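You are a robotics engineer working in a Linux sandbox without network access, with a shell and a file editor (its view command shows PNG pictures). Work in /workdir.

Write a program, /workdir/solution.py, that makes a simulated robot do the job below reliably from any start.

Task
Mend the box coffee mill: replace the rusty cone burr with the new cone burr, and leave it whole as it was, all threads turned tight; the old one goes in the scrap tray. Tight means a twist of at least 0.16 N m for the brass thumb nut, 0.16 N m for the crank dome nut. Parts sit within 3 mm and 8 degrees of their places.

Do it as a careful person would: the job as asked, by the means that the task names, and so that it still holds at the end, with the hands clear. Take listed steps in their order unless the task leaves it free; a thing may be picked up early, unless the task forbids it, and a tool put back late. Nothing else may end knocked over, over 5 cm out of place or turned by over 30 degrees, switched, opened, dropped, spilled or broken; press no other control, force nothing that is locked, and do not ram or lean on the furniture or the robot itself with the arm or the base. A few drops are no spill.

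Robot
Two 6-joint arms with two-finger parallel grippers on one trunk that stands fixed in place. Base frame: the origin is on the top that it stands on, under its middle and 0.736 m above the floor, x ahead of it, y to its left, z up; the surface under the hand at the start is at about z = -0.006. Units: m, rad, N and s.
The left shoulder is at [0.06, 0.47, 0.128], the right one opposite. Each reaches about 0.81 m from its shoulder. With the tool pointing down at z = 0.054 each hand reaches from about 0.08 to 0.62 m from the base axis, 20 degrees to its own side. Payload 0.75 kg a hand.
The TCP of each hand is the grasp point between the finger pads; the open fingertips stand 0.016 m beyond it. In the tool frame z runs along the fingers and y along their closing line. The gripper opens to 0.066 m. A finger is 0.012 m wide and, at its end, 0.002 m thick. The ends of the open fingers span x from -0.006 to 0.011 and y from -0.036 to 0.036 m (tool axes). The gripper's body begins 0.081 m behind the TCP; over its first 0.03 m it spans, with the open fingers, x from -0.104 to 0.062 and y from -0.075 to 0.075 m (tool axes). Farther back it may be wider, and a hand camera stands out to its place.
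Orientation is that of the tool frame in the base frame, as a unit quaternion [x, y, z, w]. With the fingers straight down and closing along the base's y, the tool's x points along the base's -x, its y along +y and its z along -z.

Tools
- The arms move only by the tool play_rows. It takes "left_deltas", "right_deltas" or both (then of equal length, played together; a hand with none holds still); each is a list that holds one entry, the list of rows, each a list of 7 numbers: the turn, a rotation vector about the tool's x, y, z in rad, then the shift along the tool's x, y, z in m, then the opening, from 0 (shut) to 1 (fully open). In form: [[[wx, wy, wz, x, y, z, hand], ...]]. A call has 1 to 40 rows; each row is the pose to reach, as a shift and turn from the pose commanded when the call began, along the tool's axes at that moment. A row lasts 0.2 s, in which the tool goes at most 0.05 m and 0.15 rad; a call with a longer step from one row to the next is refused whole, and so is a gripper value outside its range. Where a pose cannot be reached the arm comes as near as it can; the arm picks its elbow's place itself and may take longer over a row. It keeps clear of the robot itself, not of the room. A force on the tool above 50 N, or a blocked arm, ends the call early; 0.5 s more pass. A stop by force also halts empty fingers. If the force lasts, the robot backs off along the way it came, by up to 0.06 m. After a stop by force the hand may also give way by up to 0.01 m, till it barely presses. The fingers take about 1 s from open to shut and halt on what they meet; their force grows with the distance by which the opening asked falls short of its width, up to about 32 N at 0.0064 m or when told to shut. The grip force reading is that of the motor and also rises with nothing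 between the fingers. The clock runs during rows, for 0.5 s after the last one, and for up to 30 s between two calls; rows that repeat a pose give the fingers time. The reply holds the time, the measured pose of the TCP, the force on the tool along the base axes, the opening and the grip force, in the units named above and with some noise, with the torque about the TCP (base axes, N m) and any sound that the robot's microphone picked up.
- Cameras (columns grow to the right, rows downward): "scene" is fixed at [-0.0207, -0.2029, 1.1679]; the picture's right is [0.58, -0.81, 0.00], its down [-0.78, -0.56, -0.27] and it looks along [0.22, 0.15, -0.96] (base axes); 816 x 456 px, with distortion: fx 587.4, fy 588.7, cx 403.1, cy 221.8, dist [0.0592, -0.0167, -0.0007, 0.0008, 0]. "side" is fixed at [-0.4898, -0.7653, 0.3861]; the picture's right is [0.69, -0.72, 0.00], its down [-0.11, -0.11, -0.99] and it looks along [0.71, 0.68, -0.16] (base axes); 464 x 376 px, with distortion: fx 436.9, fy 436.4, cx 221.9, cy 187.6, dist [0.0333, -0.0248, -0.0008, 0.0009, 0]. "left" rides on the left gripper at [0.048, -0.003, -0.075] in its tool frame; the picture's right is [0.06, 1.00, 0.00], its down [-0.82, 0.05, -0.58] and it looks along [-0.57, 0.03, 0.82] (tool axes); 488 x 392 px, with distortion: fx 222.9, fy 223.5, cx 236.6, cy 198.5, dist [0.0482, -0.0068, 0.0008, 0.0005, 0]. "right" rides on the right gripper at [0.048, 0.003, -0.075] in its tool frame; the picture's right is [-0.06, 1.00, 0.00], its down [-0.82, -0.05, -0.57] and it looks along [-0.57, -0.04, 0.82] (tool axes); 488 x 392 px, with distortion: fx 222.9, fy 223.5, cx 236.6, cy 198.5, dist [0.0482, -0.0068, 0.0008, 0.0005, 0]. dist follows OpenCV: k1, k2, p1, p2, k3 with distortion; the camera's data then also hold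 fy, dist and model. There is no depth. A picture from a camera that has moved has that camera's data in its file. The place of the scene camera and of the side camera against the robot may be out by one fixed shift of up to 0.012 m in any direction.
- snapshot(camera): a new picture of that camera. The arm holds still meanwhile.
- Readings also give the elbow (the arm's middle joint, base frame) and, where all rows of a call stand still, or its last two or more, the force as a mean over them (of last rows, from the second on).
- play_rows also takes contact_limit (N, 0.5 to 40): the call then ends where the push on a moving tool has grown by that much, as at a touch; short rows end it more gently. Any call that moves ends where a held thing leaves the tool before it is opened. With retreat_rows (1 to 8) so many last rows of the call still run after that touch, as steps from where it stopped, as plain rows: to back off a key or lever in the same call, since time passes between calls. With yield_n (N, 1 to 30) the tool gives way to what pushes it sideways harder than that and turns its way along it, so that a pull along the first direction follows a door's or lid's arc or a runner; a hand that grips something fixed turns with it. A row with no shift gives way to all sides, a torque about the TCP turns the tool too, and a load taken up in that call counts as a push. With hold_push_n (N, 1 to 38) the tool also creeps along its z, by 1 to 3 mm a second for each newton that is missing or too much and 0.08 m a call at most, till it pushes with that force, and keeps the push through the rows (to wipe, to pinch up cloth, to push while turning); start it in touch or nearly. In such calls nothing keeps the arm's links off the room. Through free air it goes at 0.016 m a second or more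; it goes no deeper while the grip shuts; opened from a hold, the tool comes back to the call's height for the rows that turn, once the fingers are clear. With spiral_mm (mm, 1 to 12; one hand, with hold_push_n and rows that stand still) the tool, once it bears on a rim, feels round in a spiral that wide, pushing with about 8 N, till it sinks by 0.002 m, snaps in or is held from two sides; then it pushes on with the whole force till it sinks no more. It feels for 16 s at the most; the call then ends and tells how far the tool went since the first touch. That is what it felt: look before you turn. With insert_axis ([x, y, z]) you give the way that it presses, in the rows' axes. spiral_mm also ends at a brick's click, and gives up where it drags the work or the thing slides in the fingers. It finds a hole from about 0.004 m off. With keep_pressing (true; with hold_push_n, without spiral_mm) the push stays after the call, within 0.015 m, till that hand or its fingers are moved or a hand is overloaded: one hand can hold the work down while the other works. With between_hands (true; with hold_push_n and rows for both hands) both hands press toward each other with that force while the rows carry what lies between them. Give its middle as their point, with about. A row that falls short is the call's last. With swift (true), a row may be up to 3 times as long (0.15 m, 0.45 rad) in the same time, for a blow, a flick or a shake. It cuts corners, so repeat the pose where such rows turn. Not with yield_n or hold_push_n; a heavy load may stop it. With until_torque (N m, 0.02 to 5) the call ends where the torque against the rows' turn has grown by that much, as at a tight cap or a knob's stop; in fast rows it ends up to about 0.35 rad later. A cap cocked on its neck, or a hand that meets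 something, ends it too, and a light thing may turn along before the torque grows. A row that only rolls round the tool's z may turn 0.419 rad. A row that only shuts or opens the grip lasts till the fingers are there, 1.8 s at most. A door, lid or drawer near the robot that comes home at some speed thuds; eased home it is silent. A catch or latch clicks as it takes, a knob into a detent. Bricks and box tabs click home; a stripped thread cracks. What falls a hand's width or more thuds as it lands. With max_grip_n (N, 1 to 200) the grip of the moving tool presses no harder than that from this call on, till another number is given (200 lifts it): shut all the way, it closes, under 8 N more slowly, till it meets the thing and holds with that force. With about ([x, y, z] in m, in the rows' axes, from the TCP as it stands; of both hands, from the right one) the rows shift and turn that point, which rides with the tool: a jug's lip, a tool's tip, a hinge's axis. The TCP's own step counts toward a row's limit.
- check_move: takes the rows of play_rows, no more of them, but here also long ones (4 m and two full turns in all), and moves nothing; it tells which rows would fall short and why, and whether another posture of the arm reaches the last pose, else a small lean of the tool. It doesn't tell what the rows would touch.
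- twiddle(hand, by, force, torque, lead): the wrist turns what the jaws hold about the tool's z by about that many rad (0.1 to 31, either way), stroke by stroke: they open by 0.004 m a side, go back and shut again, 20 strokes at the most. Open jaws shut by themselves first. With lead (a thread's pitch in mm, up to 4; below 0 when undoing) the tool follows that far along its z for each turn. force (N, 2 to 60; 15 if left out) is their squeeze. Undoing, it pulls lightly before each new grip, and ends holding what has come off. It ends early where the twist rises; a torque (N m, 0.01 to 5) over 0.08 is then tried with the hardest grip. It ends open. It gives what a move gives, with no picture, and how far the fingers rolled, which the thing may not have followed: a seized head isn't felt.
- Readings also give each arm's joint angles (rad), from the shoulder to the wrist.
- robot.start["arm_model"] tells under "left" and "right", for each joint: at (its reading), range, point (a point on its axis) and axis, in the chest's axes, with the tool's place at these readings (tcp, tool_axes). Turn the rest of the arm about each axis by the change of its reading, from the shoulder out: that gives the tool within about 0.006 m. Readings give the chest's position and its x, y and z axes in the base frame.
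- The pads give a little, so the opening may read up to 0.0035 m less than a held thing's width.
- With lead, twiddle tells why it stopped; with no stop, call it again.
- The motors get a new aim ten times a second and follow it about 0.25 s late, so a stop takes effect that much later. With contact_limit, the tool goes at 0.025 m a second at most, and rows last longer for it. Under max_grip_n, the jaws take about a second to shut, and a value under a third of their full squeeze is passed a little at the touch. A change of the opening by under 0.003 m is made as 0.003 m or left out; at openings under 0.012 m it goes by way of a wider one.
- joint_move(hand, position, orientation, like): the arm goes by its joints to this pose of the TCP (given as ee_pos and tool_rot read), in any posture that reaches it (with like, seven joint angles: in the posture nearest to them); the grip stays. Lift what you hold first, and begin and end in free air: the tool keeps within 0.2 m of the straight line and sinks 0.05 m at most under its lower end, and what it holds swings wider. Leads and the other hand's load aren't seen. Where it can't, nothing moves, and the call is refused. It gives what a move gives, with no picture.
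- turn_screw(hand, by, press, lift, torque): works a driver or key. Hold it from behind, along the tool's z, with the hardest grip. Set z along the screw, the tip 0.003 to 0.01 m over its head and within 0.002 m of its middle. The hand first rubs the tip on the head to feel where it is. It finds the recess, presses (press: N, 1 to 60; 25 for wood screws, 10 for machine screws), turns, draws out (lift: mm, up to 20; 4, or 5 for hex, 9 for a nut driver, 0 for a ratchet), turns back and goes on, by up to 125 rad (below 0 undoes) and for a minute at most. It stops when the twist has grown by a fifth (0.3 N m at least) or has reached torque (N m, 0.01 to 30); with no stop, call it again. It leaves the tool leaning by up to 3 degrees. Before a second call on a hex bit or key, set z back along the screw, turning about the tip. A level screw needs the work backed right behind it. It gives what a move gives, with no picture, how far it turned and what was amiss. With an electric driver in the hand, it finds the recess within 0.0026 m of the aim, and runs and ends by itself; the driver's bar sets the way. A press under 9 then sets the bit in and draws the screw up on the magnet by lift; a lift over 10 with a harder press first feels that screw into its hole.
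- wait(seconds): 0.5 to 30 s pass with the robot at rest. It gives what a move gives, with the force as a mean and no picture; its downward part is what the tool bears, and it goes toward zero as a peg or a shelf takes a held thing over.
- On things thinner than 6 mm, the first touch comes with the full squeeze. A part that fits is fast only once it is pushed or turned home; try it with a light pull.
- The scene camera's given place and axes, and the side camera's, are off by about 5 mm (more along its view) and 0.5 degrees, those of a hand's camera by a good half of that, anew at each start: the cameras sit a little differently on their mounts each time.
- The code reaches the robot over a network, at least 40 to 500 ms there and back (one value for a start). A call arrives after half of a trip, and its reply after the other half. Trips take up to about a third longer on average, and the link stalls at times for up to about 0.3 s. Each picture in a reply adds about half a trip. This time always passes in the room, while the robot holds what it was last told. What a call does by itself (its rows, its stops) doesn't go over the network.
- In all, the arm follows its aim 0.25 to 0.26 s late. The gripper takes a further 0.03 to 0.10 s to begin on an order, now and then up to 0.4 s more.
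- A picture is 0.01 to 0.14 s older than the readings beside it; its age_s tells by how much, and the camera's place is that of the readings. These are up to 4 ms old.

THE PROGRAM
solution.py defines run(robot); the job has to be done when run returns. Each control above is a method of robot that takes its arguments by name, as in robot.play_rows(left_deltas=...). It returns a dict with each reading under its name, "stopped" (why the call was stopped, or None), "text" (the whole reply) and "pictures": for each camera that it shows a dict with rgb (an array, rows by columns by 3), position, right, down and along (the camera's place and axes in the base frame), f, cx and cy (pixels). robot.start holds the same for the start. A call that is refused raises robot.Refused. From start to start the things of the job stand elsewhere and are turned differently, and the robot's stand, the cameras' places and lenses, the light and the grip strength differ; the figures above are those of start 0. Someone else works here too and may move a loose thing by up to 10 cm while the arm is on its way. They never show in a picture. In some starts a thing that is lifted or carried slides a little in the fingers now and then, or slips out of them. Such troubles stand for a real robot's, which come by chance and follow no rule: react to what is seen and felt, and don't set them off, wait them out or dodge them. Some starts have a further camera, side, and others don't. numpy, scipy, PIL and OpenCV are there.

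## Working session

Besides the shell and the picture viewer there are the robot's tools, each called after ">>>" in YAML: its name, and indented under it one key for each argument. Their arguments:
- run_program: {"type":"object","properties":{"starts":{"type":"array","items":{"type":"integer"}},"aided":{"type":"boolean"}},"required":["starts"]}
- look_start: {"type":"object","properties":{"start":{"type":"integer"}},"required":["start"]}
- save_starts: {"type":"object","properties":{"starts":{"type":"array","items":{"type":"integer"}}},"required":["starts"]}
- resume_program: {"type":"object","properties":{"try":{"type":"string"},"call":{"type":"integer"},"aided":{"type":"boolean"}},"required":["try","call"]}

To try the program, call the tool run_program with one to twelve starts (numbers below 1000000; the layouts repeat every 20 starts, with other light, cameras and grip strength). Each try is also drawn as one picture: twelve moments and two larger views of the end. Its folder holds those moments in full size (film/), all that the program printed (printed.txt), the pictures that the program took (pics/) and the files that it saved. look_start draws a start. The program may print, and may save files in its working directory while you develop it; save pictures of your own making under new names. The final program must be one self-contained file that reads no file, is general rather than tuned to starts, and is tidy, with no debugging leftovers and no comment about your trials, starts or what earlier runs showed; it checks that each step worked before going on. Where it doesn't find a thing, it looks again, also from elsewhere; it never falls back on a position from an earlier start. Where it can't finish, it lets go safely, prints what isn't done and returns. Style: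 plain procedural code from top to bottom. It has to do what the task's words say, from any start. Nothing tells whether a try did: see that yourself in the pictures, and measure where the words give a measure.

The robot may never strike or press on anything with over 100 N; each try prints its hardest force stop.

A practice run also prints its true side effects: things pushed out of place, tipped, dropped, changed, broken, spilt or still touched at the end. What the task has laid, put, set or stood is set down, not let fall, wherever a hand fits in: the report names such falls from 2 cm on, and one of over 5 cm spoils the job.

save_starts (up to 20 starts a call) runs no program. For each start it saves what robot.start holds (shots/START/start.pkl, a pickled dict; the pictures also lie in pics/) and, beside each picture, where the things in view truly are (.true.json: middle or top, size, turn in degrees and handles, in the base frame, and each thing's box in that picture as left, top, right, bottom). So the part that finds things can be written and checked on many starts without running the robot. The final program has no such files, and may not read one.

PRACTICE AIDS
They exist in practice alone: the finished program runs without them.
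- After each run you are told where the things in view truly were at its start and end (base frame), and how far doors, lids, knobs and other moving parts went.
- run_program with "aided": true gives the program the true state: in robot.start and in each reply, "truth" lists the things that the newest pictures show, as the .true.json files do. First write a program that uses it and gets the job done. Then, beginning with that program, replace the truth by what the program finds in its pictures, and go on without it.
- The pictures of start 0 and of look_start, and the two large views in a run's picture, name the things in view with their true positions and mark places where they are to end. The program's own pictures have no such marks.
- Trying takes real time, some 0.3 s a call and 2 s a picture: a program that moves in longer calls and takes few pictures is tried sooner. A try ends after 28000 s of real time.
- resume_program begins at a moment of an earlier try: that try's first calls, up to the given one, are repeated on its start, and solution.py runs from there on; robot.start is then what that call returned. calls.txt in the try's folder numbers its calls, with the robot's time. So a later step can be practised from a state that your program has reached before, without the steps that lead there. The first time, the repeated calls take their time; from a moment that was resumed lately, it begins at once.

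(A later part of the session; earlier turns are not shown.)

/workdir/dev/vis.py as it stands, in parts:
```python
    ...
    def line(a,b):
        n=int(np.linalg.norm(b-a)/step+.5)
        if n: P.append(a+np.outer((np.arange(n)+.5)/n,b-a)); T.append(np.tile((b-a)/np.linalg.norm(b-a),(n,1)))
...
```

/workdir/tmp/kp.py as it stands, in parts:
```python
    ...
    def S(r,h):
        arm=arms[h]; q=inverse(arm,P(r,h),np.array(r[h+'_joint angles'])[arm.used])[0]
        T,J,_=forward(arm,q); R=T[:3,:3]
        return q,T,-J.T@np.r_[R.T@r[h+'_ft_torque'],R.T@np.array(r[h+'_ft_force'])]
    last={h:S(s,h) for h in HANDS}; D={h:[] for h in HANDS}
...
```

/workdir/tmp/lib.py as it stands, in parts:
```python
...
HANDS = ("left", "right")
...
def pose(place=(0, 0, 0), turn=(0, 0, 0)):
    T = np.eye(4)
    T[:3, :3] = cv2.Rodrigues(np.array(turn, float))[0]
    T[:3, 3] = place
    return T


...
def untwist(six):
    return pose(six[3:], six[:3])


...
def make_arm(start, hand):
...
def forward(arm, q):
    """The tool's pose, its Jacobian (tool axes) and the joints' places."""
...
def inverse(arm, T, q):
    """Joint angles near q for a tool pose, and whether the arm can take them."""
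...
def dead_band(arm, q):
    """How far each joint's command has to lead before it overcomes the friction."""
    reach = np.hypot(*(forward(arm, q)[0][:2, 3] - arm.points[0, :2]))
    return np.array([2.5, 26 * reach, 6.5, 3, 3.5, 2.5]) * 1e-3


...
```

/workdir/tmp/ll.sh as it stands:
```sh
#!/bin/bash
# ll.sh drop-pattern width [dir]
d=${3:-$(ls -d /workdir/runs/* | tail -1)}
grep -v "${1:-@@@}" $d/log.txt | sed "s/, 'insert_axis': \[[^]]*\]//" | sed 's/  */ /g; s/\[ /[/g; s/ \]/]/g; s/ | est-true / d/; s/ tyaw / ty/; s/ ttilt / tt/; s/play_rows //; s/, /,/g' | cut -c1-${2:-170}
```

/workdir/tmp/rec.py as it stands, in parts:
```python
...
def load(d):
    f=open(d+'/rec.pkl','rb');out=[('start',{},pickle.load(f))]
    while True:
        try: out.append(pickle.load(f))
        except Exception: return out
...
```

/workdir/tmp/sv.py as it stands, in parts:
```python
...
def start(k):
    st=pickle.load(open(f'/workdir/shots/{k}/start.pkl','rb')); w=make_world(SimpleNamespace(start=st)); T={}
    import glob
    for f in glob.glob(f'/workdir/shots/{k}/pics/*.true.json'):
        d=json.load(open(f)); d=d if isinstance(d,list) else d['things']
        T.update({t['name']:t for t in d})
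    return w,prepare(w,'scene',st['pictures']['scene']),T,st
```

```bash
cd /workdir && tmp/ll.sh "see l mill OK" 180 | head -70
```

```text
[1 1093s] . l 1 [0. 0. 0. 0. 0. 0.] {'max_grip_n': 200} p [200.5 78.2 145.9] F [-0.5,1.0,0.0] Tz -0.02 w 0.0343 q6 1.47 
[2 1093s] see l near thumb nut OK 0.54 chi 0.7 rel -43.7d [0. -0. 1.5] tilt 0.0 d[2. 1.9 -2.] ty-30.0 tt0
[2 1093s] >> do_up_nut left near thumb nut
[3 1104s] . l 30 [0. 0. 0. 0. 0. 0.] {'until_torque': 0.08} p [200.4 77.8 146.1] F [0.2,-2.3,1.3] Tz 0.0 w 0.0345 q6 1.473 
[4 1104s] see l near thumb nut OK 0.59 chi 1.3 rel -43.7d [0. -0. 0.6] tilt 0.0 d[1.8 2.3 -2.9] ty102.0 tt0
[5 1106s] . l 1 [-0.6 -0.3 0.2 -1.8 -1.1 6.] p [201.4 76.7 145.6] F [-0.3,-0.4,2.8] Tz 0.01 w 0.0345 q6 1.475 
[6 1116s] . l 31 [0.5 0.1 -0.1 0.9 0.6 -4.4] {'until_torque': 0.08} p [201.7 77.2 144.8] F [-0.2,2.7,-0.9] Tz 0.01 w 0.0338 q6 1.468 
[7 1116s] see l near thumb nut OK 0.57 chi 0.9 rel -43.7d [0. -0. 0.2] tilt 0.0 d[1.2 2.3 -2.3] ty-136.0 tt0
[8 1117s] . l 1 [-0.5 -0.1 0.6 -0.3 1.8 0.] p [201.4 78.5 145.] F [-1.3,1.8,-0.7] Tz 0.02 w 0.0338 q6 1.468 
[9 1128s] . l 31 [0.2 0. -0.2 0.1 -0.7 -0.] {'until_torque': 0.08} p [202. 79.2 144.6] F [-0.8,1.9,-1.3] Tz 0.0 w 0.034 q6 1.459 
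[10 1128s] see l near thumb nut OK 0.55 chi 1.0 rel -43.7d [0. -0. -0.5] tilt 0.0 d[2.2 1.6 -2.] ty13.0 tt0
[11 1130s] . l 30 [0. 0. 0. 0. 0. 0.] {'until_torque': 0.08} p [201.7 79.1 144.5] F [1.6,-1.2,5.6] Tz -0.28 w 0.0235 q6 1.417 !{'stopped': 'stopped in row 3 (left hand): the torque
[12 1132s] . l 2 [0. 0. 0. 0. 0. 0.] p [201.7 79.1 144.5] F [0.9,-1.9,2.0] Tz -0.03 w 0.0335 q6 1.445 
[13 1132s] see l near thumb nut OK 0.59 chi 0.7 rel -43.7d [0. -0. -0.4] tilt 0.0 d[1.8 2.2 -1.9] ty11.0 tt0
[13 1132s] >> wring_nut left near thumb nut 0.45
[14 1133s] . l 1 [0.5 -0.3 -1.1 -1. -1.6 -0.] p [202.3 77.7 144.4] F [0.9,-5.8,2.6] Tz -0.02 w 0.0335 q6 1.468 
[15 1135s] . l 3 [-0.2 0.1 0.1 0.4 0.7 -0.] p [201.7 78.6 144.4] F [0.3,-2.6,1.8] Tz 0.02 w 0.0238 q6 1.468 
[16 1136s] . l 8 [0. -0. 25.8 0. 0. 0.] {'until_torque': 0.22} p [201.5 78.6 144.4] F [0.4,0.8,0.3] Tz -0.28 w 0.0235 q6 1.421 !{'stopped': 'stopped in row 3 (left hand): the torqu
[17 1138s] . l 2 [0. 0. 0. 0. 0. 0.] p [200.9 78.4 144.5] F [-0.4,-1.0,0.1] Tz -0.04 w 0.0335 q6 1.449 
[18 1138s] see l near thumb nut OK 0.57 chi 0.7 rel -43.7d [0. -0. -0.5] tilt 0.0 d[1.7 2.6 -2.] ty9.0 tt0
[18 1138s] >> put_on far thumb nut
[18 1138s] plan far thumb nut mill left cost 26.5 other inf heading -82 lean 0 (array([0.4,0.4,1.8,-0. ,1. ,-1.]),np.float64(0.0))
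[19 1146s] . l 30 [1.9 -3.1 89.1 -242.4 174.6 -127.] p [392.4 311.7 260.5] F [-8.2,3.2,-4.3] Tz -0.03 w 0.0335 q6 -0.866 
[20 1148s] . l 10 [0.4 0.1 4.2 0. 50.4 164.5] p [440.5 312.6 97.6] F [1.6,-0.2,2.8] Tz 0.0 w 0.0335 q6 -1.033 
[21 1148s] see l far thumb nut OK 0.73 chi 1.1 [442.5 312.2 -10.1] yaw 7.8 lean [0. 0.] d[5.5 1.2 -2.8] ty174.0 tt0
[22 1150s] . l 2 [-0.2 1. -0.7 3.1 -2.6 45.4] p [435.9 314.3 50.2] F [1.0,-0.8,3.5] Tz 0.03 w 0.0335 q6 -1.016 
[23 1150s] see l far thumb nut OK 0.74 chi 1.9 [442.4 311.3 -10.2] yaw 7.8 lean [0. 0.] d[5.4 0.3 -2.9] ty174.0 tt0
[24 1152s] . l 1 [0.3 -0.5 -0.4 -1.8 0.5 18.2] p [436. 313.2 32.8] F [1.5,-0.5,2.8] Tz -0.02 w 0.0335 q6 -1.018 
[25 1153s] . l 3 [-0.3 0.3 0.1 0.7 1.4 16.2] p [434.3 314.5 17.9] F [1.4,-0.7,2.9] Tz 0.0 w 0.0335 q6 -1.018 
[26 1154s] . l 1 [-1.1 -1.3 0.2 -4.2 4.1 -6.1] p [436.2 313. 17.7] F [-1.3,0.5,1.3] Tz 0.0 w 0.0335 q6 -1.016 
[27 1154s] see l far thumb nut OK 0.68 chi 2.0 [442.6 310.5 -10.4] yaw 7.8 lean [0. 0.] d[5.6 -0.5 -3.1] ty174.0 tt0
[28 1156s] . l 1 [0.9 0.3 0.1 0.7 -1.8 6.5] p [435.9 310.9 15.6] F [-2.1,1.3,1.5] Tz -0.05 w 0.0335 q6 -1.028 
[29 1157s] . l 1 [-0.6 0.4 -0.3 1.8 1.1 -4.4] p [436.4 313. 15.2] F [2.7,-0.6,-1.3] Tz 0.03 w 0.0335 q6 -1.018 
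[29 1157s] >> take_hold left far thumb nut
[30 1158s] . l 3 [-0. -0.2 0. -0.6 0.1 -0.] p [436. 312.2 15.4] F [2.8,-0.4,0.6] Tz -0.05 w 0.0238 q6 -1.018 
[31 1158s] see l far thumb nut OK 0.67 chi 0.7 [442.7 310.2 -10.7] yaw 7.8 lean [0.1 -0.4] d[5.7 -0.8 -3.4] ty174.0 tt0
[31 1158s] >> slide_on left far thumb nut
[32 1166s] . l 30 [1.2 -4. -76.5 -199.7 -176.2 -260.2] p [319.3 92.3 290.2] F [-6.9,9.5,-7.8] Tz -0.03 w 0.0238 q6 0.953 
[33 1169s] . l 10 [-2.6 1.4 -13. -10.6 -86.5 121.5] p [332. -6.2 181.7] F [1.9,-1.9,4.2] Tz 0.02 w 0.0238 q6 1.267 
[34 1169s] see l far thumb nut OK 0.57 chi 0.6 rel 90.0d [1.7 -0.4 36.1] tilt 4.2 d[2.1 0.2 -3.6] ty-94.0 tt4
[35 1171s] . l 4 [-2.7 1. 0.1 0.4 0.1 15.8] p [331. -6.7 162.3] F [-9.6,15.5,-5.9] Tz 0.03 w 0.0238 q6 1.265 
[36 1171s] see l far thumb nut OK 0.53 chi 0.4 rel 89.9d [-0.2 0.4 16.9] tilt 0.7 d[1.1 0.7 -3.8] ty-94.0 tt1
[36 1171s] >> feel_for_pin left far thumb nut 0.0101210143543833 1.5707963267948968
[37 1190s] . l 3 [0.6 -0.2 -0. -0.2 0.8 -6.] {'spiral_mm': 3,'hold_push_n': 4} p [332.5 -3.1 149.9] F [14.5,-22.3,10.4] Tz -0.01 w 0.0238 q6 1.264 !{'the left tool went since the f
[38 1190s] see l far thumb nut OK 0.49 chi 0.5 rel 89.9d [0.3 0.6 4.6] tilt 1.0 d[0.9 -0.1 -3.1] ty-94.0 tt0
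[39 1192s] . l 3 [0. 0. 0. 0.1 -0.8 16.4] p [328.9 -2. 139.2] F [8.6,-12.6,12.5] Tz -0.02 w 0.0338 q6 1.264 
[40 1192s] see l far thumb nut OK 0.52 chi 1.3 rel -0.1d [0. 0. 4.8] tilt 0.0 d[1.3 0.1 -2.9] ty-98.0 tt0
[40 1192s] >> do_up_nut left far thumb nut
[41 1195s] . l 9 [0.8 1.5 -46.1 -3.2 -0.9 -27.3] p [329.7 -3.6 146.9] F [12.1,-20.2,3.3] Tz -0.04 w 0.0338 q6 2.061 
[42 1196s] . l 1 [0.9 0.4 -0.1 -1.8 -3.2 0.9] p [331.6 -4.3 146.4] F [9.6,-17.9,3.7] Tz -0.01 w 0.0338 q6 2.059 
[43 1198s] . l 1 [-0.2 -0.7 -0.4 -0.2 -1.4 5.9] p [332.6 -4.2 143.5] F [-2.8,3.8,-4.7] Tz 0.0 w 0.0338 q6 2.063 
[44 1199s] . l 1 [0.8 1. 0.6 0.6 1.8 -21.8] p [333.2 -4.3 168.2] F [7.5,-13.0,4.9] Tz 0.02 w 0.0338 q6 2.063 
[45 1200s] . l 4 [-2.8 -1.5 -0.1 -2.4 -0.3 37.] p [333.3 -3.4 139.4] F [5.3,-8.1,9.0] Tz 0.04 w 0.034 q6 2.054 
[46 1202s] . l 1 [3. 1.6 -0.2 2.3 4. -40.2] p [332.5 -3.5 164.1] F [-0.4,0.1,-4.7] Tz -0.03 w 0.0338 q6 2.068 
[47 1203s] . l 4 [-1.6 -0.7 0.3 -1.9 -1.7 27.3] p [332.7 -5.1 144.2] F [9.1,-15.2,4.3] Tz -0.01 w 0.0338 q6 2.058 
[48 1204s] . l 1 [-0.3 -0.6 -0.6 -1.5 0.6 0.7] p [331.9 -2.5 147.1] F [-8.1,13.0,-4.4] Tz 0.0 w 0.0338 q6 2.063 
[49 1206s] . l 31 [0.1 0.2 0.2 0.7 -0.4 -0.] {'until_torque': 0.08} p [332.9 -3.1 147.3] F [1.0,-2.2,2.7] Tz -0.01 w 0.0243 q6 1.677 !{'stopped': 'stopped in row 5 (left hand): the
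[50 1208s] . l 2 [0. 0. 0. 0. 0. 0.] p [333.1 -3.4 146.9] F [6.8,-11.1,4.0] Tz 0.01 w 0.0343 q6 1.679 
[51 1208s] see l far thumb nut OK 0.54 chi 0.6 rel -0.1d [0. 0. 4.6] tilt 0.0 d[1.6 0.2 -3.] ty-117.0 tt0
[52 1210s] . l 3 [-0.9 0. -21.8 -0.2 -0.8 7.1] p [332.7 -3.7 143.5] F [-9.6,16.2,-4.3] Tz 0.05 w 0.0343 q6 2.059 
[53 1211s] . l 1 [2.7 1.5 0.5 0.3 2.9 -32.4] p [333.9 -4.7 159.3] F [2.0,-2.8,-4.5] Tz 0.03 w 0.0343 q6 2.059 
[54 1212s] . l 3 [-1. -0.7 0.1 -1.4 0.8 17.5] p [332.9 -3.3 146.1] F [12.5,-19.6,4.3] Tz -0.01 w 0.0343 q6 2.058 
[55 1223s] . l 31 [-0.6 -0.3 -0.2 -0.1 -0.8 5.8] {'until_torque': 0.08} p [333. -1.9 145.1] F [8.7,-14.9,2.8] Tz -0.02 w 0.034 q6 2.044 
[56 1223s] see l far thumb nut OK 0.54 chi 0.6 rel -0.1d [0. 0. 4.3] tilt 0.0 d[1.2 0.2 -3.4] ty7.0 tt0
[57 1225s] . l 1 [0.4 -0.5 -1.6 -1.9 -1.2 -0.] p [334.7 -1.2 143.1] F [2.0,-3.1,-1.7] Tz -0.03 w 0.034 q6 2.075 
[58 1226s] . l 1 [-1.2 0. 0.9 0.8 0.4 -11.3] p [333.6 -0.2 163.4] F [-9.0,14.7,-4.6] Tz 0.07 w 0.034 q6 2.075 
[59 1228s] . l 4 [0.9 0.7 0. -0.3 -1.2 6.2] p [335.4 -3.5 145.5] F [11.9,-18.2,3.8] Tz 0.0 w 0.034 q6 2.07 
[60 1229s] . l 1 [-1. -1. 0. -1.8 1.2 5.9] p [334.1 -1.4 145.6] F [-5.7,7.9,-6.1] Tz 0.03 w 0.034 q6 2.063 
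[61 1231s] . l 31 [0.1 0.2 -0.1 0.7 -0.4 -0.] {'until_torque': 0.08} p [333.8 -1.6 149.8] F [-6.0,9.2,0.2] Tz 0.02 w 0.0245 q6 1.169 !{'stopped': 'stopped in row 5 (left hand): the
[62 1233s] . l 2 [0. 0. 0. 0. 0. 0.] p [334.3 -1.8 148.9] F [7.0,-11.2,4.8] Tz -0.02 w 0.0345 q6 1.175 
```

```bash
cd /workdir && cat > tmp/jt.py <<'E'
import sys,pickle,glob; sys.path.insert(0,'/workdir/tmp')
from lib import *; import rec
np.set_printoptions(suppress=True,linewidth=200,precision=0)
d='/workdir/runs/'+sys.argv[1]; R=rec.load(d); s0=pickle.load(open('/workdir/shots/%d/start.pkl'%(int(d.split('start')[1])%20),'rb'))
for n in range(int(sys.argv[2]),int(sys.argv[3])):
    k,a,r=R[n]
    if k!='play_rows': continue
    h='left' if 'left_deltas' in a else 'right'; arm=make_arm(s0,h)
    def S(r):
        T=pose(r[h+'_ee_pos'],Rotation.from_quat(r[h+'_tool_rot']).as_rotvec()); return inverse(arm,T,np.array(r[h+'_joint angles'])[arm.used])[0],T,np.array(r[h+'_joint angles'])[arm.used]
    q0,T0,j0=S(R[n-1][2]); q1,T1,j1=S(r)
    qc=inverse(arm,T0@untwist(np.array(a[h+'_deltas'][0][-1][:6])),q1)[0]
    print(n,f'q3 {q1[2]:.3f} {j1[2]:.3f} z {T1[2,3]*1e3:.1f} cmd',(qc-q0)[:5]*1e3,'got',(j1-j0)[:5]*1e3,(r['stopped'] or '')[:20])
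print(arm.wrist*1e3,arm.span)
E
python3 tmp/jt.py 025_start4 35 75; tmp/ll.sh "see l mill OK\|  \. [^!]*$" 150 | sed -n '38,70p' | cut -c1-20,40-200
```

```text
[96 1292s] . l 31 [07.8] {'until_torque': 0.08} p [336.9 -3.6 142.4] F [6.2,-10.1,4.0] Tz 0.01 w 0.0338 q6 1.059 !{'stopped': 'stop
[98 1293s] see l farchi 1.5 rel -0.1d [0. 0. 2.5] tilt 0.0 d[0.8 0.3 -3.1] ty-160.0 tt0
[104 1303s] . l 31 [ -6.7] {'until_torque': 0.08} p [337. -3. 147.7] F [0.1,1.1,3.4] Tz -0.04 w 0.0235 q6 1.531 !{'stopped': 'stopp
[106 1305s] see l fa chi 1.7 rel -0.1d [0. 0. 2.4] tilt 0.0 d[1.2 0. -3.3] ty170.0 tt0
[116 1320s] . l 31 [-9.7] {'until_torque': 0.08} p [338.5 -3.7 139.3] F [0.9,-2.0,3.2] Tz -0.13 w 0.024 q6 1.838 !{'stopped': 'stop
[118 1321s] see l fa chi 1.2 rel -0.1d [0. 0. 2.8] tilt 0.0 d[1.3 0.7 -2.8] ty158.0 tt0
[121 1326s] . l 31 [-1.2 5.9] {'until_torque': 0.08} p [337. -4.7 145.5] F [9.2,-15.1,9.5] Tz -0.06 w 0.0238 q6 1.806 !{'stopped': 
[123 1327s] see l fa chi 0.8 rel -0.1d [0. 0. 2.8] tilt 0.0 d[0.8 0.9 -2.8] ty146.0 tt0
[127 1341s] see l fa chi 1.6 rel -0.1d [0. 0. 1.7] tilt 0.0 d[0.7 1.4 -2.8] ty-90.0 tt0
[137 1360s] see l fa chi 1.0 rel -0.1d [0. 0. 1.2] tilt 0.0 d[0.6 -0.6 -3.4] ty47.0 tt0
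[144 1370s] . l 31 [ -7.8] {'until_torque': 0.08} p [339.4 -1.5 142.] F [8.1,-13.2,7.6] Tz 0.02 w 0.0245 q6 2.051 !{'stopped': 'sto
[146 1371s] see l fa chi 0.4 rel -0.1d [0. 0. 1.3] tilt 0.0 d[1. -0.4 -3.3] ty47.0 tt0
[146 1371s] >> wring nut 0.45
[152 1380s] see l fa chi 1.1 rel -0.1d [0. 0. 1.1] tilt 0.0 d[1.2 0.1 -3.5] ty22.0 tt0
[152 1380s] Tracebac last):
 File "solution.py",
 try: _run(_Rob(robo
 ~~~~^^^^^^^^^^^^^
 File "solution.py",
 for part in ("far tdome nut"): put_on(w,part)
 ~~~~~~^^^^^^^^^
 File "solution.py",
 L(">>",name,*[x force(x,(str,float,int))]); r = fn(w,*a,**k)
 ~~^^^^^^^^^^^^
 File "solution.py",
 do_up_nut(w,hand,paart)[0])
 ~~~~~~~~~^^^^^^^^^^^^^^^^^^^^^^
 File "solution.py",
 L(">>",name,*[x force(x,(str,float,int))]); r = fn(w,*a,**k)
 ~~^^^^^^^^^^^^
 File "solution.py",nut
 raise Trouble(f"the up")
<run_path>.Trouble: oes not do upTraceback (most recent call last):
  File "/workdir/tmp/jt.py", line 11, in <module>
    q0,T0,j0=S(R[n-1][2]); q1,T1,j1=S(r)
             ~^^^^^^^^^^^
  File "/workdir/tmp/jt.py", line 10, in S
    T=pose(r[h+'_ee_pos'],Rotation.from_quat(r[h+'_tool_rot']).as_rotvec()); return inverse(arm,T,np.array(r[h+'_joint angles'])[arm.used])[0],T,np.array(r[h+'_joint angles'])[arm.used]
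           ~^^^^^^^^^^^^^
KeyError: 'left_ee_pos'
```

```bash
cd /workdir && sed -i "s/S(R\[n-1\]\[2\])/S(next(x[2] for x in R[n-1::-1] if 'left_ee_pos' in x[2]))/" tmp/jt.py && python3 tmp/jt.py 025_start4 35 68
```

```text
35 q3 0.495 0.494 z 162.3 cmd [  1.  63. -64.   4.  51.] got [  0.  70. -63.   5.  54.] 
37 q3 0.641 0.642 z 149.9 cmd [ -1. -14.   5.  -1.  -3.] got [  -4.  -57.  148.   -7. -100.] 
39 q3 0.709 0.712 z 139.2 cmd [  2. -11.  75.  -0. -64.] got [  6. -20.  70.  -2. -43.] 
41 q3 0.569 0.574 z 146.9 cmd [ -16.   27. -142.   26.   98.] got [  -9.   63. -138.   25.  104.] 
42 q3 0.603 0.602 z 146.4 cmd [ -5. -14.  30.  -2. -32.] got [ -2. -15.  28.   0. -31.] 
43 q3 0.620 0.613 z 143.5 cmd [ 2. 14. -6. -9.  1.] got [ -1.   0.  11.  -4. -10.] 
44 q3 0.532 0.529 z 168.2 cmd [ -4.  -6. -62.  10.  48.] got [ -2.   0. -84.   4.  57.] 
45 q3 0.619 0.618 z 139.4 cmd [  1.  25.  80.  -2. -50.] got [  0.   5.  89.   0. -57.] 
46 q3 0.534 0.536 z 164.1 cmd [  2. -37. -69.   1.  47.] got [  2.  -2. -82.   2.  59.] 
47 q3 0.609 0.611 z 144.2 cmd [ -2.   9.  77.   1. -55.] got [  0.  -3.  75.   0. -59.] 
48 q3 0.603 0.602 z 147.1 cmd [ 0.  5. -6. -6. 11.] got [ 0.  0. -9. -4. 17.] 
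49 q3 0.605 0.611 z 147.3 cmd [-0.  0. -0.  2. -3.] got [ -2.  -6.   9.   0. -10.] stopped in row 5 (le
50 q3 0.608 0.611 z 146.9 cmd [-0.  0. -0.  0.  0.] got [ 0.  0.  0.  0. -4.] 
52 q3 0.590 0.593 z 143.5 cmd [ -1.  21. -14.   5.   9.] got [  0.  16. -18.   2.  17.] 
53 q3 0.538 0.539 z 159.3 cmd [ -2. -46. -26.   2.  17.] got [ -2.   0. -54.   3.  30.] 
54 q3 0.626 0.628 z 146.1 cmd [  2.  -7.  73.  -3. -45.] got [  0. -23.  89.   2. -59.] 
55 q3 0.635 0.634 z 145.1 cmd [-0. 14. -6.  1.  3.] got [-2. -1.  6. -2.  2.] 
57 q3 0.645 0.641 z 143.1 cmd [  0.   0.  -0. -11.  -1.] got [ 0.  0.  7. -7. -6.] 
58 q3 0.530 0.527 z 163.4 cmd [  -3.   51. -133.   12.  100.] got [   0.   24. -114.    2.   89.] 
59 q3 0.578 0.581 z 145.5 cmd [ -2. -38.  93.   2. -74.] got [ -1.   4.  54.   4. -56.] 
60 q3 0.585 0.586 z 145.6 cmd [ 1. 14. -6. -6. 16.] got [ 0. -4.  5.  1. 11.] 
61 q3 0.585 0.586 z 149.8 cmd [-0.  0. -0.  2. -3.] got [ 1. -7.  0. -1. -2.] stopped in row 5 (le
62 q3 0.593 0.588 z 148.9 cmd [-0. -0.  0.  0. -0.] got [ 0.  0.  2.  0. -3.] 
64 q3 0.626 0.625 z 142.5 cmd [ -2. -20.  28.  -3. -20.] got [  0.  -7.  37.  -2. -23.] 
65 q3 0.492 0.489 z 163.1 cmd [   1.   54. -123.    2.   83.] got [   0.   35. -136.    0.   94.] 
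66 q3 0.610 0.611 z 142.7 cmd [ -1. -59. 130.   5. -94.] got [  0. -28. 122.   2. -90.] 
67 q3 0.545 0.541 z 162.1 cmd [   1.   46. -107.   -5.   77.] got [  0.   0. -70.   0.  52.] 
[  -0.    0. -200.] 0.5988299339628868
```

```bash
cd /workdir && cat > tmp/armfit.py <<'E'
import sys,pickle,glob,os; sys.path.insert(0,'/workdir/tmp')
from lib import *
np.set_printoptions(suppress=True,linewidth=200,precision=1)
def collect(pats):
    SEQ=[]
    for d in sorted(sum([glob.glob('/workdir/runs/'+p) for p in pats],[])):
        try: f=open(d+'/rec.pkl','rb'); s=pickle.load(f)
        except Exception: continue
        s0=pickle.load(open('/workdir/shots/%d/start.pkl'%(int(d.split('start')[1])%20),'rb'))
        arms={h:make_arm(s0,h) for h in HANDS}; Q=lambda r,h:np.array(r[h+'_joint angles'])[arms[h].used]
        last={h:Q(s,h) for h in HANDS}; cur={h:[] for h in HANDS}; n=0
        while True:
            try: k,a,r=pickle.load(f)
            except Exception: break
            n+=1
            if k in('snapshot','wait','check_move'): continue
            for h in HANDS:
                q=Q(r,h)
                if h+'_deltas' in a or a.get('hand')==h:
                    if k=='play_rows' and not r['stopped'] and 'hold_push_n' not in a and q[2]>0.4 and last[h][2]>0.4:
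                        cur[h].append((last[h],np.array(a[h+'_deltas'][0]),q,d[-10:]+':%d'%n))
                    else:
                        if len(cur[h])>3: SEQ.append((arms[h],cur[h]))
                        cur[h]=[]
                last[h]=q
        for h in HANDS:
            if len(cur[h])>3: SEQ.append((arms[h],cur[h]))
    out=[]
    for arm,seq in SEQ:
        S=[]
        for q0,rows,q1,tag in seq:
            T0=forward(arm,q0)[0]; q=q0; cm=[]; Js=[]
            for row in rows:
                q=inverse(arm,T0@untwist(row[:6]),q)[0]; cm.append(q-q0); Js.append(forward(arm,q)[1])
            T1,J1,_=forward(arm,q1)
            S.append(dict(q0=q0,q1=q1,cm=np.array(cm),Js=np.array(Js),band=dead_band(arm,q1),Jw=T1[:3,:3]@J1[3:],grip=np.ptp(rows[:,6])>0 or rows[-1,6]==0,tag=tag))
        out.append(S)
    return out
if __name__=='__main__':
    D=collect(sys.argv[1:]); pickle.dump(D,open('/workdir/tmp/arm.pkl','wb')); print(len(D),sum(map(len,D)))
E
cat > tmp/armfit2.py <<'E'
import pickle,numpy as np
np.set_printoptions(suppress=True,linewidth=200,precision=1)
D=pickle.load(open('/workdir/tmp/arm.pkl','rb'))
def sim(mode,lam,wr=0.3,k=np.ones(6),tol=0):
    R=[]
    for S in D:
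        lead=np.zeros(6); res=np.zeros(6)
        for i,c in enumerate(S):
            dq=np.zeros(6); prev=np.zeros(6); b=c['band']*k
            for cm,J in zip(c['cm'],c['Js']):
                Jw=J*np.array([wr,wr,wr,1,1,1])[:,None]; H=Jw.T@Jw; G=np.linalg.solve(H+lam**2*np.eye(6),H)
                d=cm-prev; prev=cm
                if mode=='B':
                    lead=lead+d
                    for _ in range(12):
                        l=G@lead; m=l-np.clip(l,-b,b); lead=lead-m; dq=dq+m
                        if np.abs(m).max()<1e-4: break
                else:
                    res=res+d
                    if mode=='D' and cm is c['cm'][0] or mode=='D' and (cm==c['cm'][0]).all(): res=res+lead; lead=0*lead
                    for _ in range(50):
                        if np.linalg.norm(Jw@res)<=tol: break
                        st=G@res; res=res-st; lead=lead+st
                    m=lead-np.clip(lead,-b,b); lead=lead-m; dq=dq+m
            e=c['q1']-c['q0']-dq
            if i>=2 and not c['grip'] and np.abs(c['cm'][-1][:3]).max()<0.2: R.append(np.r_[c['q1'][2],e*1e3,c['Jw']@e*1e3])
    R=np.array(R)
    return ' | '.join(f"{k.sum()} {np.abs(R[k][:,[2,3,5,9]]).clip(0,25).mean(0)}" for k in [(R[:,0]>a)&(R[:,0]<=b) for a,b in ((0,.7),(.7,1.1),(1.1,3))])
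if __name__=='__main__':
    print('A',sim('B',1e-4))
    for lam in (.03,.05,.08,.12):
        for wr in (.3,1): print('B',lam,wr,sim('B',lam,wr))
    for m in 'CD':
        for lam,tol in ((.05,5e-4),(.1,5e-4),(.1,1e-3),(.2,1e-3),(.2,2e-3)): print(m,lam,tol,sim(m,lam,.5,tol=tol))
E
export OMP_NUM_THREADS=1; python3 tmp/armfit.py '00[89]*' '010_start4' '01[1-9]*' '02*' && python3 tmp/armfit2.py
```

```text
40 957
A 137 [5.5 9.9 7.5 2.2] | 98 [3.2 5.4 4.5 1.1] | 314 [1.9 2.5 2.9 0.7]
B 0.03 0.3 137 [5.8 9.9 7.6 2.1] | 98 [3.1 5.4 4.5 1.2] | 314 [1.9 2.5 3.  0.7]
B 0.03 1 137 [5.7 9.9 7.5 2. ] | 98 [3.1 5.4 4.5 1.1] | 314 [1.9 2.5 3.  0.7]
B 0.05 0.3 137 [ 6.7 10.9  8.7  2.3] | 98 [3.3 5.7 5.1 1.3] | 314 [2.  2.5 3.  0.8]
B 0.05 1 137 [ 6.3 10.3  8.   2.2] | 98 [3.2 5.6 4.7 1.2] | 314 [1.9 2.5 3.  0.7]
B 0.08 0.3 137 [ 8.2 13.  11.2  3. ] | 98 [4.6 7.6 6.9 1.4] | 314 [2.2 2.6 3.1 0.9]
B 0.08 1 137 [ 7.7 12.5 10.   2.8] | 98 [4.  7.  5.9 1.3] | 314 [2.  2.5 3.  0.8]
B 0.12 0.3 137 [ 8.7 13.4 12.2  3.9] | 98 [5.9 9.1 8.5 1.5] | 314 [2.6 2.9 3.4 0.9]
B 0.12 1 137 [ 8.6 13.4 11.5  3.6] | 98 [5.4 8.5 7.1 1.4] | 314 [2.3 2.7 3.2 0.8]
C 0.05 0.0005 137 [ 5.7 10.2  8.1  2.4] | 98 [3.2 5.6 4.6 1.2] | 314 [1.9 2.5 3.  0.7]
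C 0.1 0.0005 137 [ 5.7 10.5  8.3  2.4] | 98 [3.2 5.7 4.7 1.2] | 314 [1.9 2.5 3.  0.7]
C 0.1 0.001 137 [ 6.5 11.4  9.3  2.9] | 98 [3.6 6.9 5.5 1.3] | 314 [2.1 2.6 3.1 0.7]
C 0.2 0.001 137 [ 6.7 11.6  9.5  3. ] | 98 [3.7 7.  5.6 1.3] | 314 [2.2 2.7 3.2 0.7]
C 0.2 0.002 137 [ 8.4 13.1 11.2  3.9] | 98 [5.2 8.3 7.4 1.5] | 314 [2.7 3.6 3.7 0.8]
D 0.05 0.0005 137 [ 5.7 10.3  8.   2.4] | 98 [3.1 5.5 4.6 1.2] | 314 [1.9 2.5 3.  0.7]
D 0.1 0.0005 137 [ 5.8 10.5  8.3  2.4] | 98 [3.2 5.8 4.6 1.2] | 314 [2.  2.5 3.  0.7]
D 0.1 0.001 137 [ 6.5 11.4  9.3  2.9] | 98 [3.5 6.8 5.5 1.3] | 314 [2.1 2.8 3.2 0.7]
D 0.2 0.001 137 [ 6.7 11.6  9.5  3. ] | 98 [3.6 6.9 5.6 1.4] | 314 [2.2 2.8 3.1 0.7]
D 0.2 0.002 137 [ 8.2 13.  11.3  3.9] | 98 [5.  8.1 7.4 1.5] | 314 [2.7 3.5 3.7 0.8]
```

```bash
cd /workdir && python3 - <<'E'
import sys; sys.path.insert(0,'tmp')
from lib import *; import rec,pickle
np.set_printoptions(suppress=True,linewidth=200,precision=1)
R=rec.load('/workdir/runs/025_start4'); s0=pickle.load(open('shots/4/start.pkl','rb')); h='left'; arm=make_arm(s0,h)
P=lambda r: pose(r[h+'_ee_pos'],Rotation.from_quat(r[h+'_tool_rot']).as_rotvec())
cmd=None
for n in range(49,100):
    k,a,r=R[n]
    if k!='play_rows': continue
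    if r['stopped']: cmd=P(r); print(n,'stop'); continue
    cmd=cmd@untwist(np.array(a[h+'_deltas'][0][-1][:6]))
    j=np.array(r[h+'_joint angles'])[arm.used]; q=inverse(arm,P(r),j)[0]; qc=inverse(arm,cmd,j)[0]
    Tj=forward(arm,j)[0]
    print(n,len(a[h+'_deltas'][0]),'lead',(qc-q)[[1,2,4]]*1e3,'j',j[[1,2,4]]*1e3,'cmd-p',(cmd-P(r))[:3,3]*1e3,'fk-p',(Tj-P(r))[:3,3]*1e3,r[h+'_ft_force'])
E
```

```text
49 stop
50 2 lead [ 1.  -3.2  4.3] j [ 792.  611. 1761.] cmd-p [-0.2  0.3  0.4] fk-p [ 0.3 -0.2  0.2] [6.8, -11.1, 4.0]
52 3 lead [ 5.4  1.6 -1.8] j [ 808.  593. 1778.] cmd-p [ 0.4 -0.  -3.3] fk-p [0.1 0.4 0.2] [-9.6, 16.2, -4.3]
53 1 lead [-39.6  28.6 -14.8] j [ 808.  539. 1808.] cmd-p [-0.7  2.3 13.4] fk-p [0.3 0.3 0.2] [2.0, -2.8, -4.5]
54 3 lead [-21.2   8.7  -0.6] j [ 785.  628. 1749.] cmd-p [-0.6  1.6  9. ] fk-p [ 0.  -0.1 -0. ] [12.5, -19.6, 4.3]
55 31 lead [-4.2 -6.3  4.1] j [ 784.  634. 1751.] cmd-p [-0.4 -0.3  4.1] fk-p [ 0.5  0.4 -0.3] [8.7, -14.9, 2.8]
57 1 lead [ -2.2 -16.3  12.2] j [ 784.  641. 1745.] cmd-p [-0.1 -0.1  6. ] fk-p [ 0.1  0.3 -0.4] [2.0, -3.1, -1.7]
58 1 lead [ 28.4 -43.1  23.8] j [ 808.  527. 1834.] cmd-p [ 1.  -1.4 -3. ] fk-p [ 0.6 -0.  -0.4] [-9.0, 14.7, -4.6]
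59 4 lead [-22.4  12.4  -4.6] j [ 812.  581. 1778.] cmd-p [-0.1  1.5  8.7] fk-p [ 0.4 -0.2 -0.5] [11.9, -18.2, 3.8]
60 1 lead [-4.9  0.2  3.8] j [ 808.  586. 1789.] cmd-p [0.7 1.4 2.6] fk-p [0.  0.2 0.3] [-5.7, 7.9, -6.1]
61 stop
62 2 lead [ 2.6 -7.8  8.1] j [ 801.  588. 1784.] cmd-p [-0.5  0.2  0.9] fk-p [-0.2 -0.2  0.2] [7.0, -11.2, 4.8]
64 7 lead [-11.2 -12.2   7.9] j [ 794.  625. 1761.] cmd-p [0.7 0.4 9.6] fk-p [-0.3 -0.2 -0.5] [5.2, -8.5, -0.7]
65 1 lead [11.8 -6.6  1.3] j [ 829.  489. 1855.] cmd-p [ 0.3 -0.9 -4.6] fk-p [-0.3 -0.1 -0.5] [-9.6, 16.2, -4.2]
66 3 lead [-22.4   7.   -6.9] j [ 801.  611. 1765.] cmd-p [-0.1  0.1 10.2] fk-p [-0.3 -0.3 -0.4] [12.1, -20.5, 3.5]
67 1 lead [ 22.9 -32.6  21. ] j [ 801.  541. 1817.] cmd-p [ 0.9 -0.4 -3.1] fk-p [-0.4 -0.2  0.7] [-9.8, 13.7, -5.8]
68 3 lead [-19.2   0.5  -2.9] j [ 803.  602. 1775.] cmd-p [ 0.  -0.1 10.3] fk-p [-0.2 -0.  -0.2] [12.5, -20.3, 4.4]
69 stop
70 2 lead [ 2.8 -5.8  7. ] j [ 803.  585. 1785.] cmd-p [-0.3  0.4  0.2] fk-p [-0.2 -0.3 -0.1] [6.2, -9.4, 4.3]
72 1 lead [ 6.7  8.  -4.3] j [ 817.  576. 1799.] cmd-p [ 1.4  1.1 -6.1] fk-p [ 0.2  0.  -0.1] [-2.8, 3.9, 0.9]
73 1 lead [-6.8  8.8 -5.9] j [ 817.  574. 1791.] cmd-p [-0.   0.2  1.1] fk-p [ 0.  -0.1 -0.1] [3.2, -5.3, 1.6]
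74 1 lead [ -3.7 -15.   12.6] j [ 817.  593. 1787.] cmd-p [-1.2 -0.3  6.5] fk-p [-0.1 -0.5 -0.4] [12.1, -19.4, 5.3]
75 1 lead [ -2.6 -34.6  17.9] j [ 815.  536. 1829.] cmd-p [ 0.3 -0.7 11.5] fk-p [-0.7 -0.  -0.1] [4.6, -8.2, 0.2]
76 2 lead [-10.8 -13.3   5.8] j [ 782.  616. 1763.] cmd-p [-0.3 -0.7  9.8] fk-p [ 0.2 -0.2 -0.4] [11.8, -19.4, 3.8]
77 1 lead [ 22.8 -21.8  11.1] j [ 785.  621. 1761.] cmd-p [ 1.  -1.1 -6.1] fk-p [0.2 0.2 0.3] [-1.6, 4.5, -0.1]
78 stop
79 2 lead [ 2.2 -7.2  6.9] j [ 791.  607. 1770.] cmd-p [-0.2  0.2  0.9] fk-p [-0.1  0.1  0.2] [7.1, -10.9, 5.6]
81 6 lead [13.1 -6.2  5.9] j [ 791.  623. 1759.] cmd-p [ 0.7  0.5 -5.4] fk-p [-0.1 -0.1  0. ] [-1.5, 3.6, 0.3]
82 stop
83 2 lead [-2.4  2.4  0. ] j [ 796.  623. 1759.] cmd-p [-0.3  0.3  0.6] fk-p [-0.6 -0.3 -0.4] [6.2, -11.6, 4.5]
85 3 lead [ 21.  -33.6  17.1] j [ 805.  555. 1817.] cmd-p [ 1.2 -1.3 -1.8] fk-p [-0.7 -0.4  0.3] [-10.6, 16.2, -5.5]
86 2 lead [-18.4   6.3  -6.3] j [ 801.  595. 1775.] cmd-p [-1.1 -0.5  8.2] fk-p [ 0.4 -0.1 -0.1] [11.1, -17.5, 3.9]
87 1 lead [ 9.1 -1.7 -1.8] j [ 803.  595. 1782.] cmd-p [-1.2 -1.6 -4.4] fk-p [-0.1 -0.4 -0.2] [-4.9, 7.8, -1.3]
88 31 lead [-15.5  11.5 -10.6] j [ 810.  593. 1780.] cmd-p [ 0.3 -0.   5.1] fk-p [-0.2 -0.2  0.1] [-2.9, 3.8, -4.8]
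90 1 lead [-13.4  -3.2  -4.2] j [ 810.  604. 1768.] cmd-p [2.2 0.  8.1] fk-p [-0.3 -0.4  0. ] [4.1, -7.2, 1.1]
91 1 lead [ 19.5 -48.7  25.1] j [ 810.  538. 1822.] cmd-p [ 2.3 -0.9  3.4] fk-p [ 0.5 -0.1 -0.4] [-6.6, 9.9, -4.7]
92 3 lead [-15.  -11.3   7.3] j [ 803.  585. 1777.] cmd-p [-0.7 -0.1 11.5] fk-p [ 0.3  0.3 -0.3] [11.9, -20.4, 4.1]
93 1 lead [ 20.7 -30.2  14.5] j [ 801.  600. 1780.] cmd-p [ 0.6 -1.8 -2.5] fk-p [-0.5 -0.6 -0.2] [4.7, -7.7, 3.4]
94 1 lead [  5.8 -19.6   1.6] j [ 799.  592. 1775.] cmd-p [ 1.2 -2.3  2.5] fk-p [0.4 0.3 0.5] [-4.4, 8.4, -3.9]
95 1 lead [ 2.6  9.5 -8.7] j [ 822.  565. 1792.] cmd-p [-0.1 -0.5 -4.2] fk-p [-0.4 -0.2 -0.1] [-10.5, 16.2, -5.5]
96 stop
97 2 lead [ 2.5 -5.3  4.1] j [ 819.  578. 1778.] cmd-p [0.  0.  0.2] fk-p [-0.8 -0.7 -0.1] [7.0, -11.4, 3.9]
99 10 lead [-18.4   3.   -2.5] j [ 826.  531. 1813.] cmd-p [0.4 0.8 9.2] fk-p [-0.4 -0.1 -0.4] [-0.1, -0.3, -3.3]
```

```bash
cd /workdir && python3 - <<'E'
s=open('tmp/kp.py').read()
s=s.replace("""q=inverse(arm,P(r,h),np.array(r[h+'_joint angles'])[arm.used])[0]
        T,J,_=forward(arm,q); R=T[:3,:3]
        return q,T,-J.T@np.r_[R.T@r[h+'_ft_torque'],R.T@np.array(r[h+'_ft_force'])]""","""q=np.array(r[h+'_joint angles'])[arm.used]
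        T,J,_=forward(arm,q); R=T[:3,:3]; F=R.T@np.array(r.get(h+'_mean force',r[h+'_ft_force']))
        return q,T,-J.T@np.r_[np.cross(arm.wrist,F),F]""")
open('tmp/kp.py','w').write(s)
E
OMP_NUM_THREADS=1 python3 tmp/kp.py '0[12]*' 2>&1 | tail -30
```

```text
Traceback (most recent call last):
  File "/workdir/tmp/kp.py", line 25, in <module>
    if np.linalg.norm(now[1][:3,3]-last[h][1][:3,3])<0.06 and now[0][2]>0.5: D[h].append(np.r_[qc-now[0],now[2]-last[h][2],now[2],now[0]-last[h][0],reach_to(arms[h],now[1])])
                                                                                                                                                    ^^^^^^^^
NameError: name 'reach_to' is not defined. Did you mean: 'reach_for'?
```

```bash
cd /workdir && sed -i 's/reach_to(arms\[h\],now\[1\])/dead_band(arms[h],now[0])[1]\/0.026/' tmp/kp.py; OMP_NUM_THREADS=1 python3 tmp/kp.py '0[12]*' 2>&1 | tail -30; python3 - <<'E'
import numpy as np,cv2
X=np.load('/workdir/tmp/kp.npy'); im=np.full((400,1200,3),255,np.uint8)
for j in range(3):
    cv2.line(im,(400*j+200,0),(400*j+200,400),(0,0,0)); cv2.line(im,(0,200),(1200,200),(0,0,0))
    for x in X: cv2.circle(im,(int(400*j+200+np.clip(x[6+j]*[50,25,50][j],-195,195)),int(200-x[j]*[8000,4000,5000][j])),1,(0,0,255) if x[24]>0.47 else (255,0,0),-1)
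cv2.imwrite('/workdir/tmp/m.jpg',im)
E
```

```text
010_start11 | l | 120 | r 0.36 | J1 [3.57] res 3.3 tau -0.10 0.15 | J2 [6.26] res 4.6 tau -1.86 0.91 | J3 [4.76] res 7.4 tau -0.98 0.64
010_start11 | r | 120 | r 0.35 | J1 [2.86] res 3.8 tau -0.04 0.06 | J2 [6.58] res 5.7 tau -1.82 0.80 | J3 [6.45] res 6.0 tau -1.03 0.72
/010_start4 | l | 120 | r 0.36 | J1 [1.95] res 2.9 tau -0.06 0.08 | J2 [6.8] res 4.1 tau -1.79 0.90 | J3 [5.8] res 6.4 tau -1.08 0.80
/010_start4 | r | 120 | r 0.35 | J1 [4.39] res 3.4 tau -0.15 0.18 | J2 [6.72] res 4.9 tau -1.75 0.87 | J3 [3.43] res 5.5 tau -0.81 0.55
/010_start7 | l | 120 | r 0.36 | J1 [-0.1] res 3.2 tau -0.03 -0.01 | J2 [6.62] res 4.7 tau -1.75 0.90 | J3 [4.95] res 6.3 tau -0.83 0.65
/010_start7 | r | 120 | r 0.35 | J1 [6.12] res 3.6 tau -0.06 0.11 | J2 [5.55] res 5.0 tau -1.82 0.82 | J3 [5.27] res 4.7 tau -0.90 0.61
011_start19 | l | 56 | r 0.49 | J1 [-0.] res 0.0 tau -0.10 nan | J2 [6.93] res 4.3 tau -2.26 1.22 | J3 [3.27] res 3.6 tau -0.82 1.00
/011_start4 | l | 52 | r 0.47 | J1 [-0.22] res 0.6 tau -0.16 -3.74 | J2 [4.79] res 4.9 tau -2.78 1.30 | J3 [2.46] res 5.5 tau -0.80 1.05
/012_start4 | l | 32 | r 0.45 | J1 [2.68] res 3.0 tau -0.19 0.08 | J2 [5.13] res 4.1 tau -1.81 1.13 | J3 [4.51] res 4.1 tau -1.31 1.11
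/013_start4 | l | 51 | r 0.45 | J1 [2.92] res 1.8 tau -0.15 0.28 | J2 [6.13] res 3.8 tau -3.08 1.01 | J3 [4.94] res 6.4 tau -1.87 1.13
/014_start4 | l | 20 | r 0.49 | J1 [1.25] res 3.3 tau 0.05 nan | J2 [4.65] res 5.7 tau -2.85 13.20 | J3 [2.91] res 10.3 tau 8.29 1.12
/015_start4 | l | 17 | r 0.49 | J1 [2.52] res 2.1 tau -0.01 0.08 | J2 [6.58] res 4.9 tau -2.88 1.99 | J3 [6.73] res 9.3 tau -0.54 0.48
/016_start4 | l | 21 | r 0.49 | J1 [1.31] res 2.1 tau -0.16 0.14 | J2 [7.34] res 8.6 tau -2.99 0.63 | J3 [6.6] res 9.7 tau -1.34 0.50
/017_start4 | l | 26 | r 0.45 | J1 [0.2] res 3.0 tau -0.08 0.08 | J2 [7.05] res 3.9 tau -2.76 0.75 | J3 [6.02] res 5.6 tau -1.49 0.91
/018_start4 | l | 111 | r 0.42 | J1 [5.81] res 1.8 tau -0.19 -0.38 | J2 [0.07] res 0.7 tau -1.86 1.04 | J3 [0.28] res 0.8 tau -1.46 1.07
/023_start4 | l | 22 | r 0.42 | J1 [0.63] res 0.9 tau -0.38 -1.01 | J2 [6.58] res 2.6 tau -2.37 1.22 | J3 [3.02] res 2.9 tau -1.15 1.34
/024_start4 | l | 23 | r 0.42 | J1 [-0.] res 0.0 tau nan nan | J2 [-0.01] res 0.0 tau nan nan | J3 [0.] res 0.0 tau nan nan
/025_start4 | l | 104 | r 0.55 | J1 [0.42] res 1.8 tau -0.20 -0.00 | J2 [6.26] res 11.4 tau -2.60 1.30 | J3 [-1.04] res 11.2 tau -0.56 0.20
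```

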